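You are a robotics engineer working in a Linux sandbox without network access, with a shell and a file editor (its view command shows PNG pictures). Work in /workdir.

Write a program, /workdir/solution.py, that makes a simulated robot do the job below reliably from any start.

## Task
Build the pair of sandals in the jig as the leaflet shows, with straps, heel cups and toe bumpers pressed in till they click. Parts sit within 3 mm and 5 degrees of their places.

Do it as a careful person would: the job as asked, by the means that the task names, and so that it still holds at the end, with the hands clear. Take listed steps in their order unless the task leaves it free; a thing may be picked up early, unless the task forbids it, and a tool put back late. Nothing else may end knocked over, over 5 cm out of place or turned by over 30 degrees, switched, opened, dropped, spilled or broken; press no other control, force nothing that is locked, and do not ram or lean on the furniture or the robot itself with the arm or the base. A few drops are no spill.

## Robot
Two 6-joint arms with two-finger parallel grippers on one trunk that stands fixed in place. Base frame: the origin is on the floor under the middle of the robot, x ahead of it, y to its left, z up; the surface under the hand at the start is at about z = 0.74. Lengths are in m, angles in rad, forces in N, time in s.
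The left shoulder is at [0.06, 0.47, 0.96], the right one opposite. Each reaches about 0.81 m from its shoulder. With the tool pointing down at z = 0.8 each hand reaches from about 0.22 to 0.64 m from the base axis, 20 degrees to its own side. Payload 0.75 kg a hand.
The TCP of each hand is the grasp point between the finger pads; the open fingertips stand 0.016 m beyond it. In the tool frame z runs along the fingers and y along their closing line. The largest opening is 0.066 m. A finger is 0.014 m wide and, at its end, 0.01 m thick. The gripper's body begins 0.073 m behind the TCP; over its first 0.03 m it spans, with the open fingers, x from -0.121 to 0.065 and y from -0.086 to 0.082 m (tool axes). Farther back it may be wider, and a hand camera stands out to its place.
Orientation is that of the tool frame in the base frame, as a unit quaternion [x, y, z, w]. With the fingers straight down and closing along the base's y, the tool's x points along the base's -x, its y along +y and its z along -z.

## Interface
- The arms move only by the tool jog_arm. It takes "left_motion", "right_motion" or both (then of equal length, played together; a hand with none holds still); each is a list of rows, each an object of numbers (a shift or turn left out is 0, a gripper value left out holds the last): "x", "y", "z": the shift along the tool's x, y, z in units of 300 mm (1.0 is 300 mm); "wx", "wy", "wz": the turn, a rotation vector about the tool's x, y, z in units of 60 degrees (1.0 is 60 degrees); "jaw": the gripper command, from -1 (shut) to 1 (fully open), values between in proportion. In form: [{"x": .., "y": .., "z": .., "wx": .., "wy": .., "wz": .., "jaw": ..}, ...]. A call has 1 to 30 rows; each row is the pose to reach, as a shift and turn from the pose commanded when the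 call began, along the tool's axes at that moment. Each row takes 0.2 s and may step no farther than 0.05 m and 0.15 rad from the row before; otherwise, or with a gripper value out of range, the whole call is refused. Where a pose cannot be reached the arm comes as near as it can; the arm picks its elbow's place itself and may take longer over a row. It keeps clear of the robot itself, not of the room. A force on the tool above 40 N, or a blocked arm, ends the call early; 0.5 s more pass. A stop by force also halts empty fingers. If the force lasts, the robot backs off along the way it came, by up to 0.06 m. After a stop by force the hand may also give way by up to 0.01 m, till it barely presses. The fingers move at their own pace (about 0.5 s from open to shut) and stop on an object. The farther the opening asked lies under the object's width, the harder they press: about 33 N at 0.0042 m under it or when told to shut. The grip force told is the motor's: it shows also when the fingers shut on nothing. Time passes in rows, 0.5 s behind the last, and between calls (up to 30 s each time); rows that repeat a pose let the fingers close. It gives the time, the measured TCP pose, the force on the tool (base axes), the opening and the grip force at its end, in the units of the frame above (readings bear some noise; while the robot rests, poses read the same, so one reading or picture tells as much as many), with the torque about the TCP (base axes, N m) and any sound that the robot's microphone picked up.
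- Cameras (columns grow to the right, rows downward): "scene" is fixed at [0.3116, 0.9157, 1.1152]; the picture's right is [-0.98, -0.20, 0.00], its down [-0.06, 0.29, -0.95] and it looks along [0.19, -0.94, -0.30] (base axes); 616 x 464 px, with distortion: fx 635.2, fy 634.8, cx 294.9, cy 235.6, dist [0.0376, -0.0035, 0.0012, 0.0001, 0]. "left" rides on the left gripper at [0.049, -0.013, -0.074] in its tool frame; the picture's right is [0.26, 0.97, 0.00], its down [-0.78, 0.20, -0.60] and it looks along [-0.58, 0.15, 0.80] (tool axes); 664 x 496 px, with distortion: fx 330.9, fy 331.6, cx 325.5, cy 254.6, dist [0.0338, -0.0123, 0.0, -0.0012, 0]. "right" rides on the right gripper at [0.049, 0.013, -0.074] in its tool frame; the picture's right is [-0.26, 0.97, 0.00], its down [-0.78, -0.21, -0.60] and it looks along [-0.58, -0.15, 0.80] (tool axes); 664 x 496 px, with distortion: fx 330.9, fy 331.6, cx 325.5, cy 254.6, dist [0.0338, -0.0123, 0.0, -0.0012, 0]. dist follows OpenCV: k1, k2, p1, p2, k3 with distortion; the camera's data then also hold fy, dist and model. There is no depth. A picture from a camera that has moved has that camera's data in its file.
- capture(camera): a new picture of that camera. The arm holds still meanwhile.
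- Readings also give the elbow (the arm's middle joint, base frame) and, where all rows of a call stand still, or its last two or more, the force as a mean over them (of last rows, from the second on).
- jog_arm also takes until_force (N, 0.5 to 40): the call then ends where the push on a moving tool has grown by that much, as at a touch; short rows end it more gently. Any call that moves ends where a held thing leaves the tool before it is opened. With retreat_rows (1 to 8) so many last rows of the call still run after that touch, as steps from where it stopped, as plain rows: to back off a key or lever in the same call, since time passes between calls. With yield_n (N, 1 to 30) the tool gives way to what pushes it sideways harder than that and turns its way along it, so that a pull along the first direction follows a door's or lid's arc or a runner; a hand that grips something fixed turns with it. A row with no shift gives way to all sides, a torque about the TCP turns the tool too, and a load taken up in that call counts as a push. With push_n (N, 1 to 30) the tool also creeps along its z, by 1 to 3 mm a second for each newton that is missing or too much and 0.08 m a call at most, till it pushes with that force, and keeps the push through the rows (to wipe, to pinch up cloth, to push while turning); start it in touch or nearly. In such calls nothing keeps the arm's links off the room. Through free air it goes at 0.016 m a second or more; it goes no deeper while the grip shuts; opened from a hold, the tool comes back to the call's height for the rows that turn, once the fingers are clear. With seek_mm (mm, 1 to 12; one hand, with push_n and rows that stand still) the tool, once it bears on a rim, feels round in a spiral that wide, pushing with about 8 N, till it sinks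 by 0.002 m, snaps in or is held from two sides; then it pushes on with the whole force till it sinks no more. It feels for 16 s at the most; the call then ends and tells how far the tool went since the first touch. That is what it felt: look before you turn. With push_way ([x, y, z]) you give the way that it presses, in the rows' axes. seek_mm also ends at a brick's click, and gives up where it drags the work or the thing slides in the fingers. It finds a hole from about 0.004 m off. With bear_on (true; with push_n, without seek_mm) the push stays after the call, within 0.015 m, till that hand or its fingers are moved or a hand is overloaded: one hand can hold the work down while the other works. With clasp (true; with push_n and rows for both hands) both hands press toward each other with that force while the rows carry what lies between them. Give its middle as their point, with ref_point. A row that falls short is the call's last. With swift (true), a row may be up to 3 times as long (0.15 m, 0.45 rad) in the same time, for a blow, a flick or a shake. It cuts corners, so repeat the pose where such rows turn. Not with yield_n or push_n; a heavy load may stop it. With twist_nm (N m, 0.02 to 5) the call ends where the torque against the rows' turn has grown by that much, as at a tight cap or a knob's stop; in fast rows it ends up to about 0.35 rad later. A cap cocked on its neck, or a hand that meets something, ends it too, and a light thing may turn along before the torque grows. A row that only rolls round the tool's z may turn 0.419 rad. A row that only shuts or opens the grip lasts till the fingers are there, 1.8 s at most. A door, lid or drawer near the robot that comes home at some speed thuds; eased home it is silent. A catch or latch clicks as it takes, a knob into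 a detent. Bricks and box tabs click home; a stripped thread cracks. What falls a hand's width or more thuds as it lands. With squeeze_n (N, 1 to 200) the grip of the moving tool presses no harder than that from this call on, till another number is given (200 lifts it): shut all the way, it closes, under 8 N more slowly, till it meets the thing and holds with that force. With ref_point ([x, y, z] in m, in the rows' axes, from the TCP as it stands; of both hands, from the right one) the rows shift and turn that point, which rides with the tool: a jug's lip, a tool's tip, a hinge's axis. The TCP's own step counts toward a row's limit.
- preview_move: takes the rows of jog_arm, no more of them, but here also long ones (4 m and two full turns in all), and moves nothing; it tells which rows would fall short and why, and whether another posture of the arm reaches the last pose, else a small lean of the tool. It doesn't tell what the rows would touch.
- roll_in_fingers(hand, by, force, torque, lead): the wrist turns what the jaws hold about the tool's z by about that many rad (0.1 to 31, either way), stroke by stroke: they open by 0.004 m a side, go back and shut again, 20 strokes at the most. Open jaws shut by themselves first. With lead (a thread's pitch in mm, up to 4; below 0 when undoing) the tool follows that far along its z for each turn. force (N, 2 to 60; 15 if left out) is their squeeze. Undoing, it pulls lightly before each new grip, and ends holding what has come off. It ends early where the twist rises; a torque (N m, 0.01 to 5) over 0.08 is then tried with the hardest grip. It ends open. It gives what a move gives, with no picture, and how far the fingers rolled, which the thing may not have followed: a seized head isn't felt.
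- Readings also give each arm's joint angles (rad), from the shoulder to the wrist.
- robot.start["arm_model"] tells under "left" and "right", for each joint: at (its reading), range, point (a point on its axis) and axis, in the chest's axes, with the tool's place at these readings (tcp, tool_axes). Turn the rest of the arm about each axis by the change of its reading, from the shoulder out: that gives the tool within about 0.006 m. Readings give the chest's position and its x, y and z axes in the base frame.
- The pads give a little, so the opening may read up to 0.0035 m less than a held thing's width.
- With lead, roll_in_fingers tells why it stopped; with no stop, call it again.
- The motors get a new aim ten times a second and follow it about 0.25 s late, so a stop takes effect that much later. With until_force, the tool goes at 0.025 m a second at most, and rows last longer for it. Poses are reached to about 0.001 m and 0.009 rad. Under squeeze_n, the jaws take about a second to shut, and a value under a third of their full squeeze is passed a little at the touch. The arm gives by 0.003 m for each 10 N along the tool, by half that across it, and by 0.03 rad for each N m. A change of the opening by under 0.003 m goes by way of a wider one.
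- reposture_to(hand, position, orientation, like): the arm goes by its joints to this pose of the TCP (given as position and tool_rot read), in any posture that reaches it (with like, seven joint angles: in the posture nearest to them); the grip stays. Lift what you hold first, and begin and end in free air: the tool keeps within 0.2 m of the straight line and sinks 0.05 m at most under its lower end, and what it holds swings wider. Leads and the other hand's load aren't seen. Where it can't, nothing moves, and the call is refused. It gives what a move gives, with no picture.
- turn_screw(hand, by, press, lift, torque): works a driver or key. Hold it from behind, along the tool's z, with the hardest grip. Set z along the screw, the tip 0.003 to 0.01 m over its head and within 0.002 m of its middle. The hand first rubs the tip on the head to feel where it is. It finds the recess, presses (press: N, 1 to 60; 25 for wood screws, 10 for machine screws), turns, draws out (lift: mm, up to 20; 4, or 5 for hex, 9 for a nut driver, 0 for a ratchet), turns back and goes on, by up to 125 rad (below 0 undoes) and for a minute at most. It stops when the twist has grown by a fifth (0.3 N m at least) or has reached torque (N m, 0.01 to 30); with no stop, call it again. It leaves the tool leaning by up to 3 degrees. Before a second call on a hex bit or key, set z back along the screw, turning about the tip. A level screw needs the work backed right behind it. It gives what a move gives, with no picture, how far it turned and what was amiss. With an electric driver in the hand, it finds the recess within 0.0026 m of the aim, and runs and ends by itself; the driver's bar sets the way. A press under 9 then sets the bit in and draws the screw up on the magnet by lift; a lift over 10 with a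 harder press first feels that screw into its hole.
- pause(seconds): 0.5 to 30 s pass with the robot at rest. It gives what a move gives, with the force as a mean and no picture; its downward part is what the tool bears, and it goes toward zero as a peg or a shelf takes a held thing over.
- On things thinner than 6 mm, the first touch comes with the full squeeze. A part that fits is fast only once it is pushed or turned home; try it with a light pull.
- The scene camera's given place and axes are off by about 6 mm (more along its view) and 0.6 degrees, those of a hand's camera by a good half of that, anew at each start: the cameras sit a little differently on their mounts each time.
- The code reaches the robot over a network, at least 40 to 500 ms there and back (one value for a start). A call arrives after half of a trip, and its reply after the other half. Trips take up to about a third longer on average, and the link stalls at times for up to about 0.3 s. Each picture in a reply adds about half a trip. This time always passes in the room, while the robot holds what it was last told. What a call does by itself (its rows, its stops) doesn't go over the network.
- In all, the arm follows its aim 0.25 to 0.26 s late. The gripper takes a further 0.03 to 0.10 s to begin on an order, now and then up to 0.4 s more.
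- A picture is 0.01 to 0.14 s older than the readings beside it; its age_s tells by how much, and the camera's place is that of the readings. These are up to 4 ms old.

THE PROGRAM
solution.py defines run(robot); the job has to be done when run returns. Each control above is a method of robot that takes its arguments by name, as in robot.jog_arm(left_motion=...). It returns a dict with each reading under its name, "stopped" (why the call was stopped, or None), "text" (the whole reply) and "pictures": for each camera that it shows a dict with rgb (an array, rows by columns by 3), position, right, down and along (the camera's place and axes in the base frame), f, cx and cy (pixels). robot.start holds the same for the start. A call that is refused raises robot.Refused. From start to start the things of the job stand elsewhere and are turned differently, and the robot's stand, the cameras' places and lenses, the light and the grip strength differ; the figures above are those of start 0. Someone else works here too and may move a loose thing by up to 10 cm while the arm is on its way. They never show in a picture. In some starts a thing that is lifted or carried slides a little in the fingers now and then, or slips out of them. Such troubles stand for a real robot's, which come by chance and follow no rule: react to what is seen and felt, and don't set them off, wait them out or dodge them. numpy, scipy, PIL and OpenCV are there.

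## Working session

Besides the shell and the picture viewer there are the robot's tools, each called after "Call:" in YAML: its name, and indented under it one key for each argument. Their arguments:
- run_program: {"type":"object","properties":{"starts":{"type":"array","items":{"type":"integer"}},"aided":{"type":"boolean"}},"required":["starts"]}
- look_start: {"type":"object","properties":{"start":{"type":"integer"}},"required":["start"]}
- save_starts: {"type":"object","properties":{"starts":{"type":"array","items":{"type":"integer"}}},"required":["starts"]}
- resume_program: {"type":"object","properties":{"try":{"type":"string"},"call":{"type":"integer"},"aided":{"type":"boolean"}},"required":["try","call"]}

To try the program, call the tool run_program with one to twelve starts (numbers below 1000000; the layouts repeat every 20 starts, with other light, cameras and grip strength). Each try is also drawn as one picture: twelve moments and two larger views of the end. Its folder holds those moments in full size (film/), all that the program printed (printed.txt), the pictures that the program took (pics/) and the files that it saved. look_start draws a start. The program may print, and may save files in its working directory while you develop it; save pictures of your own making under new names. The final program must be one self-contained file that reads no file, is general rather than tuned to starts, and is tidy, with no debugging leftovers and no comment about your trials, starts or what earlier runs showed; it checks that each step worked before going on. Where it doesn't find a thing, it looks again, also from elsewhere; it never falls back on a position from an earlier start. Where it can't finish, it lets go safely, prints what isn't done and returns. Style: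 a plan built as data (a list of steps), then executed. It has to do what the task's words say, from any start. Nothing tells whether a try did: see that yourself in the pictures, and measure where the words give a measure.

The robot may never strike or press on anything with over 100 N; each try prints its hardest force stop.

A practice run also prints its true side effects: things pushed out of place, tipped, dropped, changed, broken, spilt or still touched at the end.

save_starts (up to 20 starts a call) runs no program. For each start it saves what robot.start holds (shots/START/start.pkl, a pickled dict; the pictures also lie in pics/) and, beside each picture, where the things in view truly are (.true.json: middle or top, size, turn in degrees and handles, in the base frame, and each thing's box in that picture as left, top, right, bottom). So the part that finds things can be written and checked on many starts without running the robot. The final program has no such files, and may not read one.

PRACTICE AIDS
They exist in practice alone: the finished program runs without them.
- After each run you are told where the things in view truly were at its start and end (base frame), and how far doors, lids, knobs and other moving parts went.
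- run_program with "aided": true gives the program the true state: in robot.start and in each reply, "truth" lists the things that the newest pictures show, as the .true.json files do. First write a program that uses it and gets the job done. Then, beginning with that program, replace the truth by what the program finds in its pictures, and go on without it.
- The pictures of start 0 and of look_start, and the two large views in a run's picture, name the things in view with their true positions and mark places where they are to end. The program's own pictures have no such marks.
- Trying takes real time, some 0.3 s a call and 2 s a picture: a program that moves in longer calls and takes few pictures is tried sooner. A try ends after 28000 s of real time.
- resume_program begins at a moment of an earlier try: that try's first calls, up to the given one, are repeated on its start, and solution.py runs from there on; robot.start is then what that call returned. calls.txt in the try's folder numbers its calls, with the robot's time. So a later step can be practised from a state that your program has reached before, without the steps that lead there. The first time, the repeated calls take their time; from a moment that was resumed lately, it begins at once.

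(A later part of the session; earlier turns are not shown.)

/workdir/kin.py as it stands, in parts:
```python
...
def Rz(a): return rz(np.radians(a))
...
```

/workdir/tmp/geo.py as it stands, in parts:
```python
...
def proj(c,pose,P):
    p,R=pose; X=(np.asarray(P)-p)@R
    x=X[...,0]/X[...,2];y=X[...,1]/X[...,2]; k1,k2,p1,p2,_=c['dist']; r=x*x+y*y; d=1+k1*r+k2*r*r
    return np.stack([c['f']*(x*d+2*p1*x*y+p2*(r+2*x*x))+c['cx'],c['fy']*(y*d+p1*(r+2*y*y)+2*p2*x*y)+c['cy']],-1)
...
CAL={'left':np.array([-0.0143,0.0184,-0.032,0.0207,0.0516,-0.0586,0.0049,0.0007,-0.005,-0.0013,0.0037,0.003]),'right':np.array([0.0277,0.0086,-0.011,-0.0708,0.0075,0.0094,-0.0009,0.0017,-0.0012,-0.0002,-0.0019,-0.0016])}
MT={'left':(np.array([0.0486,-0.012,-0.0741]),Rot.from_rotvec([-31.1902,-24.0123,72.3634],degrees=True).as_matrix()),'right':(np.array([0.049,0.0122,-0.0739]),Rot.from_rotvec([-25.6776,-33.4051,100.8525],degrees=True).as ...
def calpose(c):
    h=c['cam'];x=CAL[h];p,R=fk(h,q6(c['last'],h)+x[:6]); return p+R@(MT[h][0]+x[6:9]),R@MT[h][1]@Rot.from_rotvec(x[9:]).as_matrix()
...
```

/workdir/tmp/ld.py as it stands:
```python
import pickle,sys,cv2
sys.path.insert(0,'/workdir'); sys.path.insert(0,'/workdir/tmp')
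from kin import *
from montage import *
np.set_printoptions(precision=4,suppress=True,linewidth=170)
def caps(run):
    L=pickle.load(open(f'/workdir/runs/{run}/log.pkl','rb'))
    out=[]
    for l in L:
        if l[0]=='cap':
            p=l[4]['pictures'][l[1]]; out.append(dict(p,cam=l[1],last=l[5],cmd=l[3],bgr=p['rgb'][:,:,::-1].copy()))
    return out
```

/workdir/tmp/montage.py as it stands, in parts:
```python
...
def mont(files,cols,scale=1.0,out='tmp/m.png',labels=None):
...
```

View /workdir/tmp/m1.png

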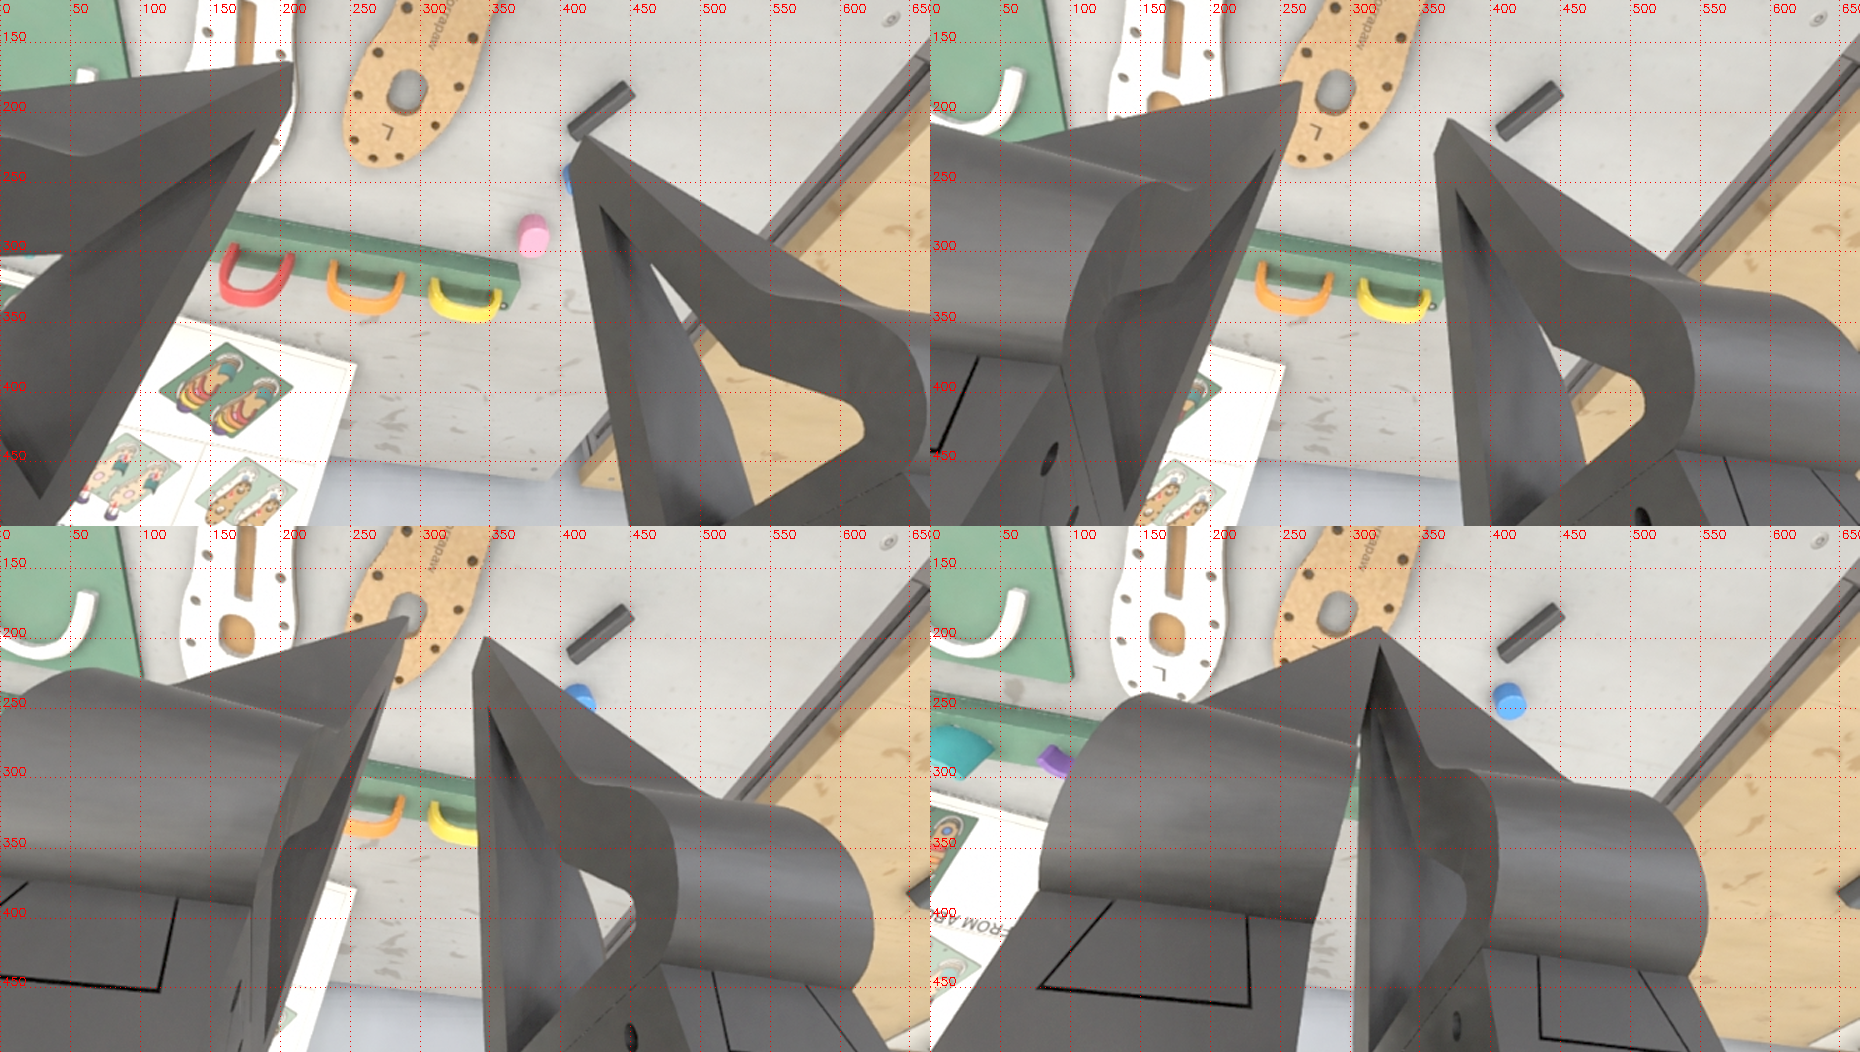

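```bash
mkdir -p /workdir/src; cd /workdir; cat > src/a_head.py <<'E'
"""Builds the pair of sandals in the jig, in the order of the leaflet."""
import itertools
from collections import namedtuple

import cv2
import numpy as np
from scipy.interpolate import CubicSpline
from scipy.spatial.transform import Rotation

MM = 0.001
DEG = np.pi / 180
TABLE = 0.74
UP = np.array([0.0, 0.0, 1.0])
HANDS = ("left", "right")


# ---------------------------------------------------------------- poses (4 x 4 matrices)

def rot(vector):
    return cv2.Rodrigues(np.array(vector, float))[0]


def rotvec(matrix):
    return Rotation.from_matrix(matrix).as_rotvec()


def rx(angle):
    return rot([angle, 0, 0])


def ry(angle):
    return rot([0, angle, 0])


def rz(angle):
    return rot([0, 0, angle])


def pose(position=(0, 0, 0), axes=None):
    out = np.eye(4)
    out[:3, 3] = position
    if axes is not None:
        out[:3, :3] = axes
    return out


def inverse(a):
    return pose(-a[:3, :3].T @ a[:3, 3], a[:3, :3].T)


def apply(a, points):
    return np.asarray(points) @ a[:3, :3].T + a[:3, 3]


def nudged(a, delta):
    """The pose shifted by delta[:3] and turned about its origin by delta[3:], in the outer axes."""
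    return pose(a[:3, 3] + delta[:3], rot(delta[3:]) @ a[:3, :3])


def shifted(a, shift):
    return pose(a[:3, 3] + shift, a[:3, :3])


def difference(a, b):
    """The nudge that takes pose b to pose a."""
    return np.r_[a[:3, 3] - b[:3, 3], rotvec(a[:3, :3] @ b[:3, :3].T)]


def yaw_of(a):
    return np.arctan2(a[1, 0], a[0, 0])


def unit(vectors):
    return vectors / np.maximum(np.linalg.norm(vectors, axis=-1, keepdims=True), 1e-12)


def norm(vector):
    return float(np.linalg.norm(vector))


E
cat > src/b_shapes.py <<'E'
# ---------------------------------------------------------------- shapes (outlines in mm)

def resampled(points, step=0.25):
    """A closed outline with evenly spaced points, counter-clockwise."""
    points = np.asarray(points, float)
    ring = np.vstack([points, points[:1]])
    if np.sum(ring[:-1, 0] * ring[1:, 1] - ring[1:, 0] * ring[:-1, 1]) < 0:
        ring = ring[::-1]
    along = np.r_[0, np.cumsum(np.linalg.norm(np.diff(ring, axis=0), axis=1))]
    at = np.linspace(0, along[-1], int(along[-1] / step), endpoint=False)
    return np.c_[np.interp(at, along, ring[:, 0]), np.interp(at, along, ring[:, 1])]


def curve(points, closed=False, count=300):
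    points = np.asarray(points, float)
    if closed:
        points = np.vstack([points, points[:1]])
    along = np.r_[0, np.cumsum(np.linalg.norm(np.diff(points, axis=0), axis=1))]
    spline = CubicSpline(along, points, bc_type="periodic" if closed else "not-a-knot")
    return spline(np.linspace(0, along[-1], count, endpoint=not closed))


def oblong(x, y, length, width, radius):
    corners = []
    for quarter, (sx, sy) in enumerate(((1, 1), (-1, 1), (-1, -1), (1, -1))):
        angle = (quarter + np.linspace(0, 1, 13)) * np.pi / 2
        corners.append(np.c_[x + sx * (length / 2 - radius) + radius * np.cos(angle),
                             y + sy * (width / 2 - radius) + radius * np.sin(angle)])
    return np.vstack(corners)


def disc(x, y, diameter):
    return oblong(x, y, diameter, diameter, diameter / 2)


def band(line, width, rounded=False):
    """The outline of a strip along a line, with square or round ends."""
    tangent = unit(np.gradient(line, axis=0))
    side = tangent[:, ::-1] * [-1, 1]
    angle = np.linspace(0, np.pi, 13)[1:-1, None]
    outline = []
    for sign, end in ((1, -1), (-1, 0)):
        outline.append((line + sign * side * width / 2)[::sign])
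        if rounded:
            outline.append(line[end] + sign * width / 2 * (np.cos(angle) * side[end] + np.sin(angle) * tangent[end]))
    return np.vstack(outline)


def both_halves(half, axis):
    """A line from its first half, which ends on the mirror line."""
    half = np.asarray(half, float)
    return np.vstack([half, half[-2::-1] * np.where(np.arange(2) == axis, -1, 1)])


Edges = namedtuple("Edges", "point normal tangent colour rim doubt")


class Prism:
    """An outline with holes, extruded from low to high along the z of its axes, with bevelled rims."""
    CELL = 0.4

    def __init__(self, outline, low, high, colour, bevel=(0, 0), holes=(), hole_bevel=0.0, axes=np.eye(3),
                 doubt=0.3, hidden=()):
        self.low, self.high, self.colour, self.axes = low, high, colour, axes
        self.bevel, self.hole_bevel, self.doubt, self.hidden = bevel, hole_bevel, doubt, hidden
        self.loops = [resampled(outline)] + [resampled(hole)[::-1] for hole in holes]
        self.normals = [unit(np.roll(loop, -2, 0) - np.roll(loop, 2, 0))[:, ::-1] * [1, -1] for loop in self.loops]
        self.box = np.array([[*self.loops[0].min(0), low], [*self.loops[0].max(0), high]])
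        self.corner = self.box[0, :2] - 2
        filled = np.zeros(((self.box[1, :2] + 2 - self.corner) / self.CELL).astype(int)[::-1], np.uint8)
        cv2.fillPoly(filled, [np.int32((loop - self.corner) / self.CELL * 16) for loop in self.loops], 1, shift=4)
        self.depth_map = (cv2.distanceTransform(filled, cv2.DIST_L2, 5) - 1) * self.CELL

    def depth(self, points):
        """How far points (mm, in the prism's axes) lie inside it; negative outside."""
        cell = np.rint((points[..., :2] - self.corner) / self.CELL).astype(int)
        rows, columns = self.depth_map.shape
        side = self.depth_map[np.clip(cell[..., 1], 0, rows - 1), np.clip(cell[..., 0], 0, columns - 1)]
        under, over = self.high - points[..., 2], points[..., 2] - self.low
        return np.minimum.reduce([side, under, over, (side + under - self.bevel[1]) * 0.7,
                                  (side + over - self.bevel[0]) * 0.7])

    def hides(self, eye, points):
        """Which points the prism hides from the eye (metres, in the body's frame)."""
        eye, points = eye @ self.axes / MM, points @ self.axes / MM
        way = np.where(abs(eye - points) < 1e-9, 1e-9, eye - points)
        cuts = (self.box[:, None] - points) / way
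        first, last = np.maximum(cuts.min(0).max(1), 0), np.minimum(cuts.max(0).min(1), 1)
        hit = np.flatnonzero(first < last)
        out = np.zeros(len(points), bool)
        if len(hit):
            at = first[hit, None] + (last - first)[hit, None] * np.linspace(0.01, 0.99, 28)
            out[hit] = self.depth(points[hit, None] + at[..., None] * way[hit, None]).max(1) > 0.45
        return out

    def edges(self, eye, spacing):
        """Points along the contours that the eye sees, about spacing (mm) apart."""
        eye = eye @ self.axes / MM
        found = []

        def add(point, normal, tangent, is_hole):
            count = len(point)
            found.append((point, normal, tangent, np.full(count, is_hole),
                          np.full(count, self.doubt * (0.4 if is_hole else 1))))

        for number, (loop, normals) in enumerate(zip(self.loops, self.normals)):
            is_hole = number > 0
            stride = max(1, min(int(spacing / 0.25), len(loop) // 12))
            flat, wall = (np.c_[v[::stride], np.zeros(len(v[::stride]))] for v in (loop, normals))
            for name, level, sign, bevel in (("low", self.low, -1, self.bevel[0]), ("high", self.high, 1, self.bevel[1])):
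                if name in self.hidden and not is_hole or is_hole and (eye[2] - level) * sign < 0:
                    continue
                bevel = self.hole_bevel if is_hole else bevel
                sight, cap = flat + UP * level - eye, UP * sign
                a, b = np.sum(wall * sight, 1)[:, None], (sight @ cap)[:, None]
                keep = (a * b < 0)[:, 0] | is_hole
                normal = wall if is_hole else unit(abs(b) * wall + abs(a) * cap)
                point = flat + UP * level - bevel * np.where((abs(a) > abs(b)) | is_hole, wall, cap)
                add(point[keep], normal[keep], np.cross(UP, wall)[keep], is_hole)
            if not is_hole:
                facing = np.sum(normals * (loop - eye[:2]), 1) > 0
                levels = np.arange(self.low + self.bevel[0] + spacing / 2, self.high - self.bevel[1] - 0.5, spacing)
                for at in np.flatnonzero(facing != np.roll(facing, 1)):
                    normal = unit(np.r_[(loop[at] - eye[:2])[::-1] * [1, -1], 0])
                    ones = np.ones((len(levels), 1))
                    add(np.c_[ones * loop[at], levels], ones * normal * np.sign(normal[:2] @ normals[at]), ones * UP, False)
        point, normal, tangent, rim, doubt = (np.concatenate(column) for column in zip(*found))
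        return Edges(point @ self.axes.T * MM, normal @ self.axes.T, tangent @ self.axes.T,
                     np.full(len(point), self.colour, object), rim, doubt * MM)


E
cat > src/c_models.py <<'E'
# ---------------------------------------------------------------- the things of the job (mm, left sandal)

SOLE = curve(@SOLE@, closed=True)
HEEL_POCKET, SHANK_POCKET, BALL_POCKET = @POCKETS@
SOCKETS = {"heel cup": @CUPH@,
           "toe bumper": @BUMH@,
           "instep strap": @INSH@,
           "middle strap": @MIDH@,
           "toe strap": @TOEH@}
E
python3 - <<'E'
import sys; sys.path.insert(0,'/workdir/tmp')
from geo import *
# finger corner triangulation from gaps (left camera, nominal mount)
C=caps('004_start0'); c=C[0]
def tri(obs):
    def f(x):
        return np.concatenate([proj(c,MT['left'],x*[1,s,1]+[0,s*g/2000,0]+[0,x[1]*0,0])-uv for g,s,uv in obs])
    def f(x):
        return np.concatenate([proj(c,MT['left'],np.array([x[0],x[3]+s*(g/2000+x[1]),x[2]]))-uv for g,s,uv in obs])
    r=least_squares(f,[0,0,0.01,0]); return r.x*1e3,np.abs(r.fun).max()
print('A',tri([(66,-1,(208,163)),(32.9,-1,(265,179)),(17,-1,(291,185)),(66,1,(418,216)),(32.9,1,(370,204)),(17,1,(346,199))]))
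print('B',tri([(66,-1,(208,186)),(66,1,(407,239)),(32.9,1,(360,229)),(17,1,(337,223))]))
print('inner tri tip',tri([(66,-1,(181,213)),(32.9,-1,(245,228)),(66,1,(428,265)),(32.9,1,(376,255)),(17,1,(348,249))]))
print('inner tri base',tri([(66,-1,(28,476)),(32.9,-1,(138,484)),(17,-1,(190,488))]))
print('knuckle crease',tri([(66,-1,(60,230)),(32.9,-1,(185,256)),(17,-1,(243,265)),(66,1,(545,328)),(32.9,1,(460,312)),(17,1,(408,302))]))
print('knuckle foot',tri([(32.9,-1,(94,381)),(17,-1,(180,391)),(66,1,(644,458)),(32.9,1,(522,441)),(17,1,(472,433))]))
E
```

```text
A (array([ 4.1085,  0.2243, 19.3495, -2.3502]), np.float64(1.388180543965575))
B (array([-4.2453, -0.064 , 18.7455, -2.4306]), np.float64(4.990209482286019))
inner tri tip (array([-2.8159,  2.114 ,  2.1807, -2.1981]), np.float64(1.658329088127175))
inner tri base (array([-21.046 ,  29.5685, -51.9767,  20.6626]), np.float64(1.281015107684766))
knuckle crease (array([ 15.5276,   5.0855, -35.6667,  -2.4249]), np.float64(3.6812540383628516))
knuckle foot (array([ 14.0965,   7.9093, -54.9946,  -1.9054]), np.float64(5.916440380296649))
```

```bash
cd /workdir; cat > params.py <<'E'
import json,os,numpy as np
P=dict(
 sole=[(-101.4,0),(-98.5,11),(-91,19.5),(-80,24.3),(-66,26),(-50,25.7),(-35,25.7),(-20,27.2),(-5,30),(8,32.5),(20,33.3),(35,32.2),(50,30),(65,25.5),(80,19),(92,11),(100,1),(102.3,-9),(99,-20),(90,-28.5),(78,-33.7),(63,-36.8),(48,-38),(33,-37),(18,-34.7),(5,-31),(-10,-28.5),(-28,-26.3),(-47,-25.1),(-65,-26.2),(-80,-24.7),(-91,-20),(-98.5,-11.5)],
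 heel=(-64.2,-0.2), shank=(-15.2,0.0), ball=(36.8,-2.7), ballr=9.0,
 cuph=[(-83.2,17.4),(-83.2,-18.0),(-92.7,-0.3)], bumh=[(84.4,9.5),(84.4,-23.7),(93.3,-7.1)],
 insh=[(-13.2,21.0),(-13.2,-21.0)], midh=[(18.8,26.2),(18.8,-28.0)], toeh=[(50.8,23.1),(50.8,-31.0)],
 hole=6.7, tread=4.0, solebev=0.6, bedbev=0.8,
 nest=(0.0,59.0), plate=(240,236,6.0), plater=8.0, ribgap=0.8, ribw=7.0, ribh=8.0, ribbev=1.0, ribends=(-60,46),
 rack=(842,40,21.0), rackr=4.0, rackbev=1.0, slots=(43,126,209,292,375), cupx=3.0,bumx=-3.0,
 peg=17.0, pegd=6.0, pegbev=1.2,
 cup=[(6.0,20.5),(-1.0,14.0),(-5.0,7.0),(-6.3,0)], cupw=6.0, cuptop=35.0, cupbev=1.2,
 bum=[(-6.0,19.0),(1.0,13.0),(4.8,6.5),(5.9,0)], bumw=6.0, bumtop=19.0, bumbev=1.2,
 ins=[(22,0),(22,15),(21,28),(16,40),(8,44.8),(0,45.8)], mid=[(28.2,0),(28,12),(25.5,23),(19,31.5),(10,35),(0,35.8)], toe=[(28.2,0),(28,9),(25.5,17),(19,23.5),(10,26.2),(0,26.8)],
 strapw=4.5, strapbev=0.8, cushbev=1.5, shankbev=0.8, shankr=1.0)
f='/workdir/params.json'
if os.path.exists(f): P.update(json.load(open(f)))
def fmt(v,nd=2):
    if isinstance(v,(list,tuple,np.ndarray)):
        s=', '.join(fmt(a,nd) for a in v)
        return '['+s+']' if isinstance(v[0],(list,tuple,np.ndarray)) else '('+s+')'
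    return repr(round(float(v),nd)+0.0)
def fill(text,P=P,nd=2):
    import re
    return re.sub(r'@(\w+)@',lambda m:fmt(P[m.group(1)],nd),text)
E
cat > src/c_models.py <<'E'
# ---------------------------------------------------------------- the things of the job (mm; left sandal, toe to +x)

SOLE = curve(@sole@, closed=True)
POCKETS = {"heel cushion": @heel@, "shank": @shank@, "ball cushion": @ball@}
INSERTS = {"heel cushion": (22, 22, 11), "shank": (48, 10, @shankr@), "ball cushion": (32, 22, @ballr@)}
SOCKETS = {"heel cup": @cuph@,
           "toe bumper": @bumh@,
           "instep strap": @insh@,
           "middle strap": @midh@,
           "toe strap": @toeh@}
WALLS = {"heel cup": (@cup@, @cupw@, @cuptop@),
         "toe bumper": (@bum@, @bumw@, @bumtop@)}
ARCHES = {"instep strap": @ins@,
          "middle strap": @mid@,
          "toe strap": @toe@}
COLOURS = {"outsole": "white", "footbed": "cork", "shank": "black", "heel cushion": "blue", "ball cushion": "pink",
           "heel cup": "teal", "toe bumper": "purple", "instep strap": "red", "middle strap": "orange",
           "toe strap": "yellow"}
SOLE_HEIGHT, TREAD, PEG = 12.0, @tread@, @peg@
PLATE, NEST = @plate@, @nest@
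RACK = @rack@
RACK_PLACES = dict(zip(SOCKETS, zip((@cupx@, @bumx@, 0, 0, 0), @slots@)))
ACROSS = np.array([[0.0, 0, 1], [1, 0, 0], [0, 1, 0]])


def pegs_of(kind):
    return np.array(SOCKETS[kind]) - np.mean(SOCKETS[kind], 0)


def pocket(kind):
    length, width, radius = INSERTS[kind]
    return oblong(*POCKETS[kind], length + 0.8, width + 0.8, radius + 0.4)


def sole_prisms(kind, side):
    flip = [1, side]
    pockets = [name for name in POCKETS if kind == "outsole" or name != "shank"]
    holes = [disc(x, y, @hole@) for places in SOCKETS.values() for x, y in places] + [pocket(name) for name in pockets]
    holes = [hole * flip for hole in holes]
    if kind == "footbed":
        return [Prism(SOLE * flip, 0, SOLE_HEIGHT, "cork", (@bedbev@, @bedbev@), holes, hidden=["low"])]
    return [Prism(SOLE * flip, TREAD, SOLE_HEIGHT, "white", (0, @solebev@), holes, hidden=["low"]),
            Prism(SOLE * flip, 0, TREAD, "brown", hidden=["low", "high"], doubt=2)]


def part_prisms(kind, side):
    """A part's shape. Its origin is under its middle; that of a pegged part is where the pegs begin."""
    colour = COLOURS[kind]
    if kind in ("outsole", "footbed"):
        return sole_prisms(kind, side)
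    if kind in INSERTS:
        height, bevel = (14, @shankbev@) if kind == "shank" else (20, @cushbev@)
        return [Prism(oblong(0, 0, *INSERTS[kind]), 0, height, colour, (bevel, bevel), doubt=0.2)]
    if kind in WALLS:
        half, width, height = WALLS[kind]
        body = Prism(band(curve(both_halves(half, 1)), width, True), 0, height, colour, (0, @cupbev@), doubt=0.2)
    else:
        outline = band(curve(both_halves(ARCHES[kind], 0)), @strapw@)
        body = Prism(outline, -8, 8, colour, (@strapbev@, @strapbev@), axes=ACROSS, doubt=0.25)
    return [body] + [Prism(disc(x, y, @pegd@), -PEG, 0, "peg", (@pegbev@, 0), doubt=0.15, hidden=["high"])
                     for x, y in pegs_of(kind)]


def jig_prisms():
    length, width, height = PLATE
    prisms = [Prism(oblong(0, 0, length, width, @plater@), 0, height, "green", (0, 0.5), doubt=0.5)]
    loop = resampled(SOLE)
    outward = unit(np.roll(loop, -8, 0) - np.roll(loop, 8, 0))[:, ::-1] * [1, -1]
    line = loop + outward * (@ribgap@ + @ribw@ / 2)
    heel_end, toe_end = @ribends@
    for chosen in (loop[:, 0] < heel_end, loop[:, 0] > toe_end):
        start = np.argmax(chosen & ~np.roll(chosen, 1))
        rib = band(np.roll(line, -start, 0)[:chosen.sum():4], @ribw@) + NEST
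        prisms += [Prism(rib * [1, side], height, height + @ribh@, "white", (0, @ribbev@)) for side in (1, -1)]
    return prisms


def rack_prisms():
    length, width, height = RACK
    holes = [disc(x + dx, side * y + dy, @hole@) for kind, (x, y) in RACK_PLACES.items()
             for side in (1, -1) for dx, dy in pegs_of(kind)]
    return [Prism(oblong(0, 0, width, length, @rackr@), 0, height, "green", (0, @rackbev@), holes, doubt=0.5)]


def rack_place(kind, side):
    x, y = RACK_PLACES[kind]
    return pose(np.array([x, side * y, RACK[2]]) * MM)


def seat(kind, side):
    """Where a part belongs: an outsole in the jig, the others in the frame of the sole that takes them."""
    if kind == "outsole":
        place = (*NEST, PLATE[2])
    elif kind == "footbed":
        place = (0, 0, SOLE_HEIGHT)
    elif kind in POCKETS:
        place = (*POCKETS[kind], TREAD)
    else:
        place = (*np.mean(SOCKETS[kind], 0), SOLE_HEIGHT)
    return pose(np.array(place) * [MM, side * MM, MM])


class Body:
    """A rigid thing. Its pose is in the base frame, or in the camera's frame of the hand that holds it."""

    def __init__(self, kind, side, prisms):
        self.kind, self.side, self.prisms = kind, side, prisms
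        self.pose, self.hand, self.slot = None, None, None
        corners = np.vstack([np.array(list(itertools.product(*p.box.T))) @ p.axes.T for p in prisms]) * MM
        self.box = np.array([corners.min(0), corners.max(0)])
        self.middle, self.radius = self.box.mean(0), norm(self.box[1] - self.box[0]) / 2

    def __str__(self):
        return {1: "left ", -1: "right ", 0: ""}[self.side] + self.kind

    def edges(self, eye, spacing):
        return Edges(*(np.concatenate(column) for column in zip(*(p.edges(eye, spacing) for p in self.prisms))))

    def hides(self, eye, points):
        return np.any([prism.hides(eye, points) for prism in self.prisms], 0)


E
cat > src/d_picture.py <<'E'
# ---------------------------------------------------------------- pictures

HUES = {"red": (357, 11, 0.50, 1.1), "orange": (26, 11, 0.72, 1.1), "cork": (30, 12, 0.33, 0.74),
        "brown": (28, 12, 0.45, 0.90), "yellow": (49, 10, 0.55, 1.1), "green": (140, 27, 0.17, 0.75),
        "teal": (183, 14, 0.45, 1.1), "blue": (214, 13, 0.55, 1.1), "purple": (268, 20, 0.35, 1.1),
        "pink": (335, 15, 0.20, 0.62)}
FINGER = @finger@
Contour = namedtuple("Contour", "point pixel across colour rim doubt")


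def ramp(value, zero, one):
    return np.clip((value - zero) / (one - zero), 0, 1)


def sample(image, pixels):
    pixels = pixels.astype(np.float32)
    return cv2.remap(image, pixels[..., 0], pixels[..., 1], cv2.INTER_LINEAR, borderMode=cv2.BORDER_REPLICATE)


def white_balance(rgb):
    """Gains that make the bench, the commonest nearly grey surface, grey."""
    pixels = rgb[::3, ::3].reshape(-1, 3).astype(float)
    pixels = pixels[(pixels.min(1) > 70) & (pixels.max(1) < 245)]
    gains = np.ones(3)
    for limit in (0.25, 0.12, 0.06):
        balanced = pixels * gains
        grey = pixels[np.ptp(balanced, axis=1) < limit * balanced.max(1)]
        if len(grey) > 100:
            gains = 1 / np.median(grey / grey.mean(1, keepdims=True), 0)
    return gains


def finger_points(gap, side):
    """Corners of one finger in the tool frame: tip (2), outer edge, inner edge, knuckle (2)."""
    return (np.array(FINGER) * MM + [0, gap / 2, 0]) * [1, side, 1]


class Picture:
    def __init__(self, shot, gains):
        self.focus = np.array([shot["f"], shot.get("fy", shot["f"])])
        self.centre = np.array([shot["cx"], shot["cy"]])
        self.distortion = np.array(shot.get("dist", np.zeros(5)), float)
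        self.rgb = cv2.GaussianBlur(np.float32(shot["rgb"] * gains), (0, 0), 0.6)
        self.size = np.array(self.rgb.shape[1::-1])
        self.hue, self.saturation, self.value = cv2.split(cv2.cvtColor(self.rgb, cv2.COLOR_RGB2HSV))
        light = self.rgb @ np.float32([0.3, 0.55, 0.15])
        self.channels = np.dstack([light, self.rgb[..., 0] - light, self.rgb[..., 2] - light])
        self.clear = np.ones(light.shape, np.float32)
        self.maps = {}

    def project(self, points):
        """Pixels of points in the camera's frame."""
        flat = points[..., :2] / np.maximum(points[..., 2:], 1e-3)
        flat = flat / np.maximum(1, np.linalg.norm(flat, axis=-1, keepdims=True) / 2.2)
        k1, k2, p1, p2, k3 = self.distortion
        x, y = flat[..., 0], flat[..., 1]
        r = np.minimum(x * x + y * y, 2.0)
        skew = np.stack([2 * p1 * x * y + p2 * (r + 2 * x * x), p1 * (r + 2 * y * y) + 2 * p2 * x * y], -1)
        return (flat * (1 + r * (k1 + r * (k2 + r * k3)))[..., None] + skew) * self.focus + self.centre

    def slopes(self, points):
        """How the pixels of points change with the points: n x 2 x 3."""
        out = np.zeros((len(points), 2, 3))
        out[:, 0, 0] = out[:, 1, 1] = 1
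        out[:, :, 2] = -points[:, :2] / points[:, 2:]
        return out * self.focus[:, None] / points[:, 2:, None]

    def rays(self, pixels):
        flat = (np.reshape(pixels, (-1, 2)) - self.centre) / self.focus
        flat = cv2.undistortPoints(flat[:, None], np.eye(3), self.distortion)[:, 0]
        return np.c_[flat, np.ones(len(flat))]

    def mask_fingers(self, mount, gap):
        covered = np.zeros(self.clear.shape, np.uint8)
        for side in (1, -1):
            corners = apply(inverse(mount), finger_points(gap, side))
            for chosen in ((0, 1, 2, 3), (1, 3, 4, 5)):
                ends = corners[list(chosen)]
                points = np.concatenate([np.linspace(a, b, 12) for a, b in itertools.combinations(ends, 2)])
                cv2.fillConvexPoly(covered, cv2.convexHull(np.int32(self.project(points))), 1)
        self.clear = np.float32(1 - cv2.dilate(covered, np.ones((7, 7), np.uint8)))
        self.clear[[0, 1, -2, -1]] = self.clear[:, [0, 1, -2, -1]] = 0
        self.maps = {}

    def likeness(self, colour, blur=0):
        """Per pixel, from 0 to 1, how well it matches a colour."""
        if (colour, blur) not in self.maps:
            self.maps[colour, blur] = self.blurred(self.likeness(colour), blur) if blur else self.match(colour)
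        return self.maps[colour, blur]

    def blurred(self, image, blur):
        weight = cv2.GaussianBlur(self.clear, (0, 0), blur)
        return cv2.GaussianBlur(image * self.clear, (0, 0), blur) / np.maximum(weight, 0.05)

    def match(self, colour):
        if colour in HUES:
            hue, spread, least, most = HUES[colour]
            off = abs((self.hue - hue + 180) % 360 - 180)
            return (ramp(off, 1.4 * spread, 0.8 * spread) * ramp(self.saturation, least - 0.08, least + 0.04)
                    * ramp(self.saturation, most + 0.08, most - 0.02) * ramp(self.value, 12, 30))
        grey = (self.saturation < 0.15) & (self.clear > 0) & (self.value > 70)
        bench = np.median(self.value[grey]) if grey.sum() > 500 else 150
        if colour == "black":
            return ramp(self.value, 0.55 * bench, 0.38 * bench) * ramp(self.saturation, 0.45, 0.3)
        pale = ramp(self.saturation, 0.3, 0.17) * ramp(self.value, 40, 65)
        return pale * (ramp(self.value, 0.9 * bench, min(1.3 * bench, 250)) * 0.6 + 0.4) if colour == "white" else pale

    def contour(self, body, bodies, views, spacing=4.0):
        """The edge points of a body that can be seen; views holds each body's pose in the camera's frame."""
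        view = views[body]
        eye = inverse(view)[:3, 3]
        distance = max(norm(np.clip(eye, *body.box) - eye), 0.06)
        edges = body.edges(eye, min(spacing * distance / self.focus[0] / MM, 4.0))
        points = apply(view, edges.point)
        pixels = self.project(points)
        keep = np.flatnonzero((points[:, 2] > 0.02) & np.all((pixels > 3) & (pixels < self.size - 4), 1))
        keep = keep[self.clear[pixels[keep, 1].astype(int), pixels[keep, 0].astype(int)] > 0]
        for other in bodies:
            back = inverse(views[other])
            if len(keep) and self.may_hide(other, views[other], points[keep]):
                keep = keep[~other.hides(back[:3, 3], apply(back, points[keep]))]
        slopes = self.slopes(points[keep])
        along, outward = (np.einsum("nij,nj->ni", slopes, v[keep] @ view[:3, :3].T) for v in (edges.tangent, edges.normal))
        across = unit(along[:, ::-1] * [1, -1])
        across *= np.where(np.sum(across * outward, 1) < 0, -1, 1)[:, None]
        doubt = np.hypot(0.35, edges.doubt[keep] * self.focus[0] / points[keep, 2])
        return Contour(edges.point[keep], pixels[keep], across, edges.colour[keep], edges.rim[keep], doubt)

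    @staticmethod
    def may_hide(body, view, points):
        middle = apply(view, body.middle)
        along = np.clip(points @ middle / np.sum(points * points, 1), 0, 1)
        return np.linalg.norm(along[:, None] * points - middle, axis=1).min() < body.radius

    def find_edges(self, contour, reach):
        """How far (px) along its normal each contour point meets a fitting edge, and how clear that is (0: none)."""
        count = len(contour.pixel)
        if not count:
            return np.zeros(0), np.zeros(0)
        steps = np.arange(-2 * int(reach) - 7, 2 * int(reach) + 8) / 2
        pixels = contour.pixel[:, None] + steps[:, None] * contour.across[:, None]
        profile, clear = sample(self.channels, pixels), sample(self.clear, pixels)
        own = np.zeros(clear.shape, np.float32)
        for colour in set(contour.colour):
            chosen = contour.colour == colour
            own[chosen] = sample(self.likeness(colour), pixels[chosen])

        def at(values, offset):
            return values[:, 6 + offset:values.shape[1] - 6 + offset]

        change = at(profile, -2) - at(profile, 2)
        tint = np.linalg.norm(change * np.float32([0.5, 1.3, 1.3]), axis=2)
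        white, black, peg = (contour.colour[:, None] == colour for colour in ("white", "black", "peg"))
        by_light = white | black | contour.rim[:, None]
        strength = np.where(by_light, np.where(black, -1, 1) * change[..., 0], tint)
        inside, outside = (at(own, -4) + at(own, -6)) / 2, np.minimum(at(own, 4), at(own, 6))
        score = np.sqrt(np.maximum(strength, 0)) * inside * np.where(by_light, 1, 1 - np.where(peg, 0.7, 0.9) * outside)
        score *= (at(clear, -3) > 0.99) & (at(clear, 3) > 0.99) & (strength > 7)
        peak = (strength[:, 1:-1] >= strength[:, :-2]) & (strength[:, 1:-1] > strength[:, 2:])
        places, score = steps[7:-7], score[:, 1:-1] * peak
        best = np.argmax(score * np.exp(-(places / reach) ** 2), 1)
        rows = np.arange(count)
        before, top, after = (strength[rows, best + k] for k in range(3))
        fine = 0.25 * (before - after) / np.minimum(before - 2 * top + after, -1e-3)
        return places[best] + np.clip(fine, -0.25, 0.25), ramp(score[rows, best], 0.8, 4.0)

    def agreement(self, contour, pixels, blur):
        """For many placings of a contour (m x n x 2), how far its colours lie inside it rather than outside."""
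        total = np.zeros(len(pixels))
        for colour in set(contour.colour) - {"peg", "brown"}:
            chosen = contour.colour == colour
            step, at = blur * contour.across[chosen], pixels[:, chosen]
            image = self.likeness(colour, blur * 0.7)
            total += np.sum((sample(image, at - step) - sample(image, at + step)) * sample(self.clear, at), 1)
        return total


E
cat >> params.py <<'E'
P.setdefault('finger',[(4.3,0,16),(-4.5,0,16),(19.5,26,-37),(-21,6,-55),(22,5,-48),(22,75,-48)])
E
cat > build.py <<'E'
import glob,sys,types
sys.path.insert(0,'/workdir')
import params
def source(upto='z',P=None,nd=2):
    return params.fill(''.join(open(f).read() for f in sorted(glob.glob('/workdir/src/*.py')) if f.split('/')[-1][0]<=upto),P or params.P,nd)
def load(upto='z',P=None):
    m=types.ModuleType('S'); src=source(upto,P,6); open('/workdir/tmp/_S.py','w').write(src); exec(compile(src,'/workdir/tmp/_S.py','exec'),m.__dict__); return m
E
cat > tmp/off.py <<'E'
from geo import *
import build,params,time
def T(S,pr): return S.pose(pr[0],pr[1])
def draw(S,pic,cons,meas=None,scale=1):
    im=np.clip(pic.rgb[...,::-1],0,255).astype(np.uint8).copy()
    im[(pic.clear==0)]=im[(pic.clear==0)]//2+np.uint8([50,0,0])
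    im=cv2.resize(im,None,fx=scale,fy=scale,interpolation=cv2.INTER_CUBIC)
    for k,c in enumerate(cons):
        for j,(p,n) in enumerate(zip(c.pixel,c.across)):
            a=tuple(np.int32(((p+.5)*scale-.5)*16))
            if meas is not None and meas[k][1][j]>0:
                cv2.line(im,a,tuple(np.int32(((p+n*meas[k][0][j]+.5)*scale-.5)*16)),(255,255,0),1,cv2.LINE_AA,4)
                cv2.circle(im,a,12,(255,0,255),-1,cv2.LINE_AA,4)
            else: cv2.circle(im,a,12,(0,0,255) if meas is not None else (255,0,255),-1,cv2.LINE_AA,4)
    return im
KINDS=['outsole','footbed','shank','heel cushion','ball cushion','heel cup','toe bumper','instep strap','middle strap','toe strap']
def bodies(S):
    B={(k,s):S.Body(k,s,S.part_prisms(k,s)) for k in KINDS for s in(1,-1)}
    B['jig',0]=S.Body('jig',0,S.jig_prisms()); B['rack',0]=S.Body('rack',0,S.rack_prisms())
    return B
def poses0(S):
    W={('jig',0):S.pose([.46,-.05,.74]),('rack',0):S.pose([.64,-.05,.74])}
    for k,s,x,y,a in [('outsole',1,.4872,.1397,-3.75),('footbed',1,.4448,.2502,-9.64),('outsole',-1,.482,-.233,-4.1),('footbed',-1,.48,-.3581,9.2),('heel cushion',1,.517,.38,15),('ball cushion',1,.579,.366,7),('shank',1,.464,.372,-29),('heel cushion',-1,.343,-.425,29),('ball cushion',-1,.455,-.483,1),('shank',-1,.467,-.441,24)]:
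        W[k,s]=S.pose([x,y,.74],Rz(a))
    for k in KINDS[5:]:
        for s in(1,-1): W[k,s]=W['rack',0]@S.rack_place(k,s)
    return W
E
export OMP_NUM_THREADS=1; python3 - <<'E'
import sys; sys.path.insert(0,'/workdir/tmp')
from off import *
S=build.load('d'); t=time.time(); B=bodies(S); W=poses0(S); print(time.time()-t)
C=caps('003_start0'); out=[]
for i in (0,20,39,28):
    c=C[i]; t=time.time(); pic=S.Picture(c,S.white_balance(c['rgb'])); h=c['cam']; x=CAL[h]
    pic.mask_fingers(S.pose(MT[h][0]+([0,.0023,-.0033] if h=='left' else 0),MT[h][1]),0.066)
    cam=T(S,calpose(c)); views={B[k]:S.inverse(cam)@W[k] for k in B}
    cons=[pic.contour(b,B.values(),views) for b in B.values()]; t1=time.time()
    meas=[pic.find_edges(c,8) for c in cons]; print(t1-t,time.time()-t1,sum(len(c.pixel) for c in cons),S.white_balance(c['rgb']))
    out.append(draw(S,pic,cons,meas,1.4))
mont(out,2,1,'tmp/m1.png')
E
```

```text
0.6205382347106934
1.3994238376617432 0.7741432189941406 1183 [0.9745 0.9891 1.0387]Traceback (most recent call last):
  File "<stdin>", line 9, in <module>
  File "/workdir/tmp/_S.py", line 446, in contour
    edges = body.edges(eye, min(spacing * distance / self.focus[0] / MM, 4.0))
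  File "/workdir/tmp/_S.py", line 328, in edges
    return Edges(*(np.concatenate(column) for column in zip(*(p.edges(eye, spacing) for p in self.prisms))))
                                                        ~~~^^^^^^^^^^^^^^^^^^^^^^^^^^^^^^^^^^^^^^^^^^^^^^^
  File "/workdir/tmp/_S.py", line 328, in <genexpr>
    return Edges(*(np.concatenate(column) for column in zip(*(p.edges(eye, spacing) for p in self.prisms))))
                                                              ~~~~~~~^^^^^^^^^^^^^^
  File "/workdir/tmp/_S.py", line 207, in edges
    point, normal, tangent, rim, doubt = (np.concatenate(column) for column in zip(*found))
    ^^^^^^^^^^^^^^^^^^^^^^^^^^^^^^^^^^
ValueError: not enough values to unpack (expected 5, got 0)
```

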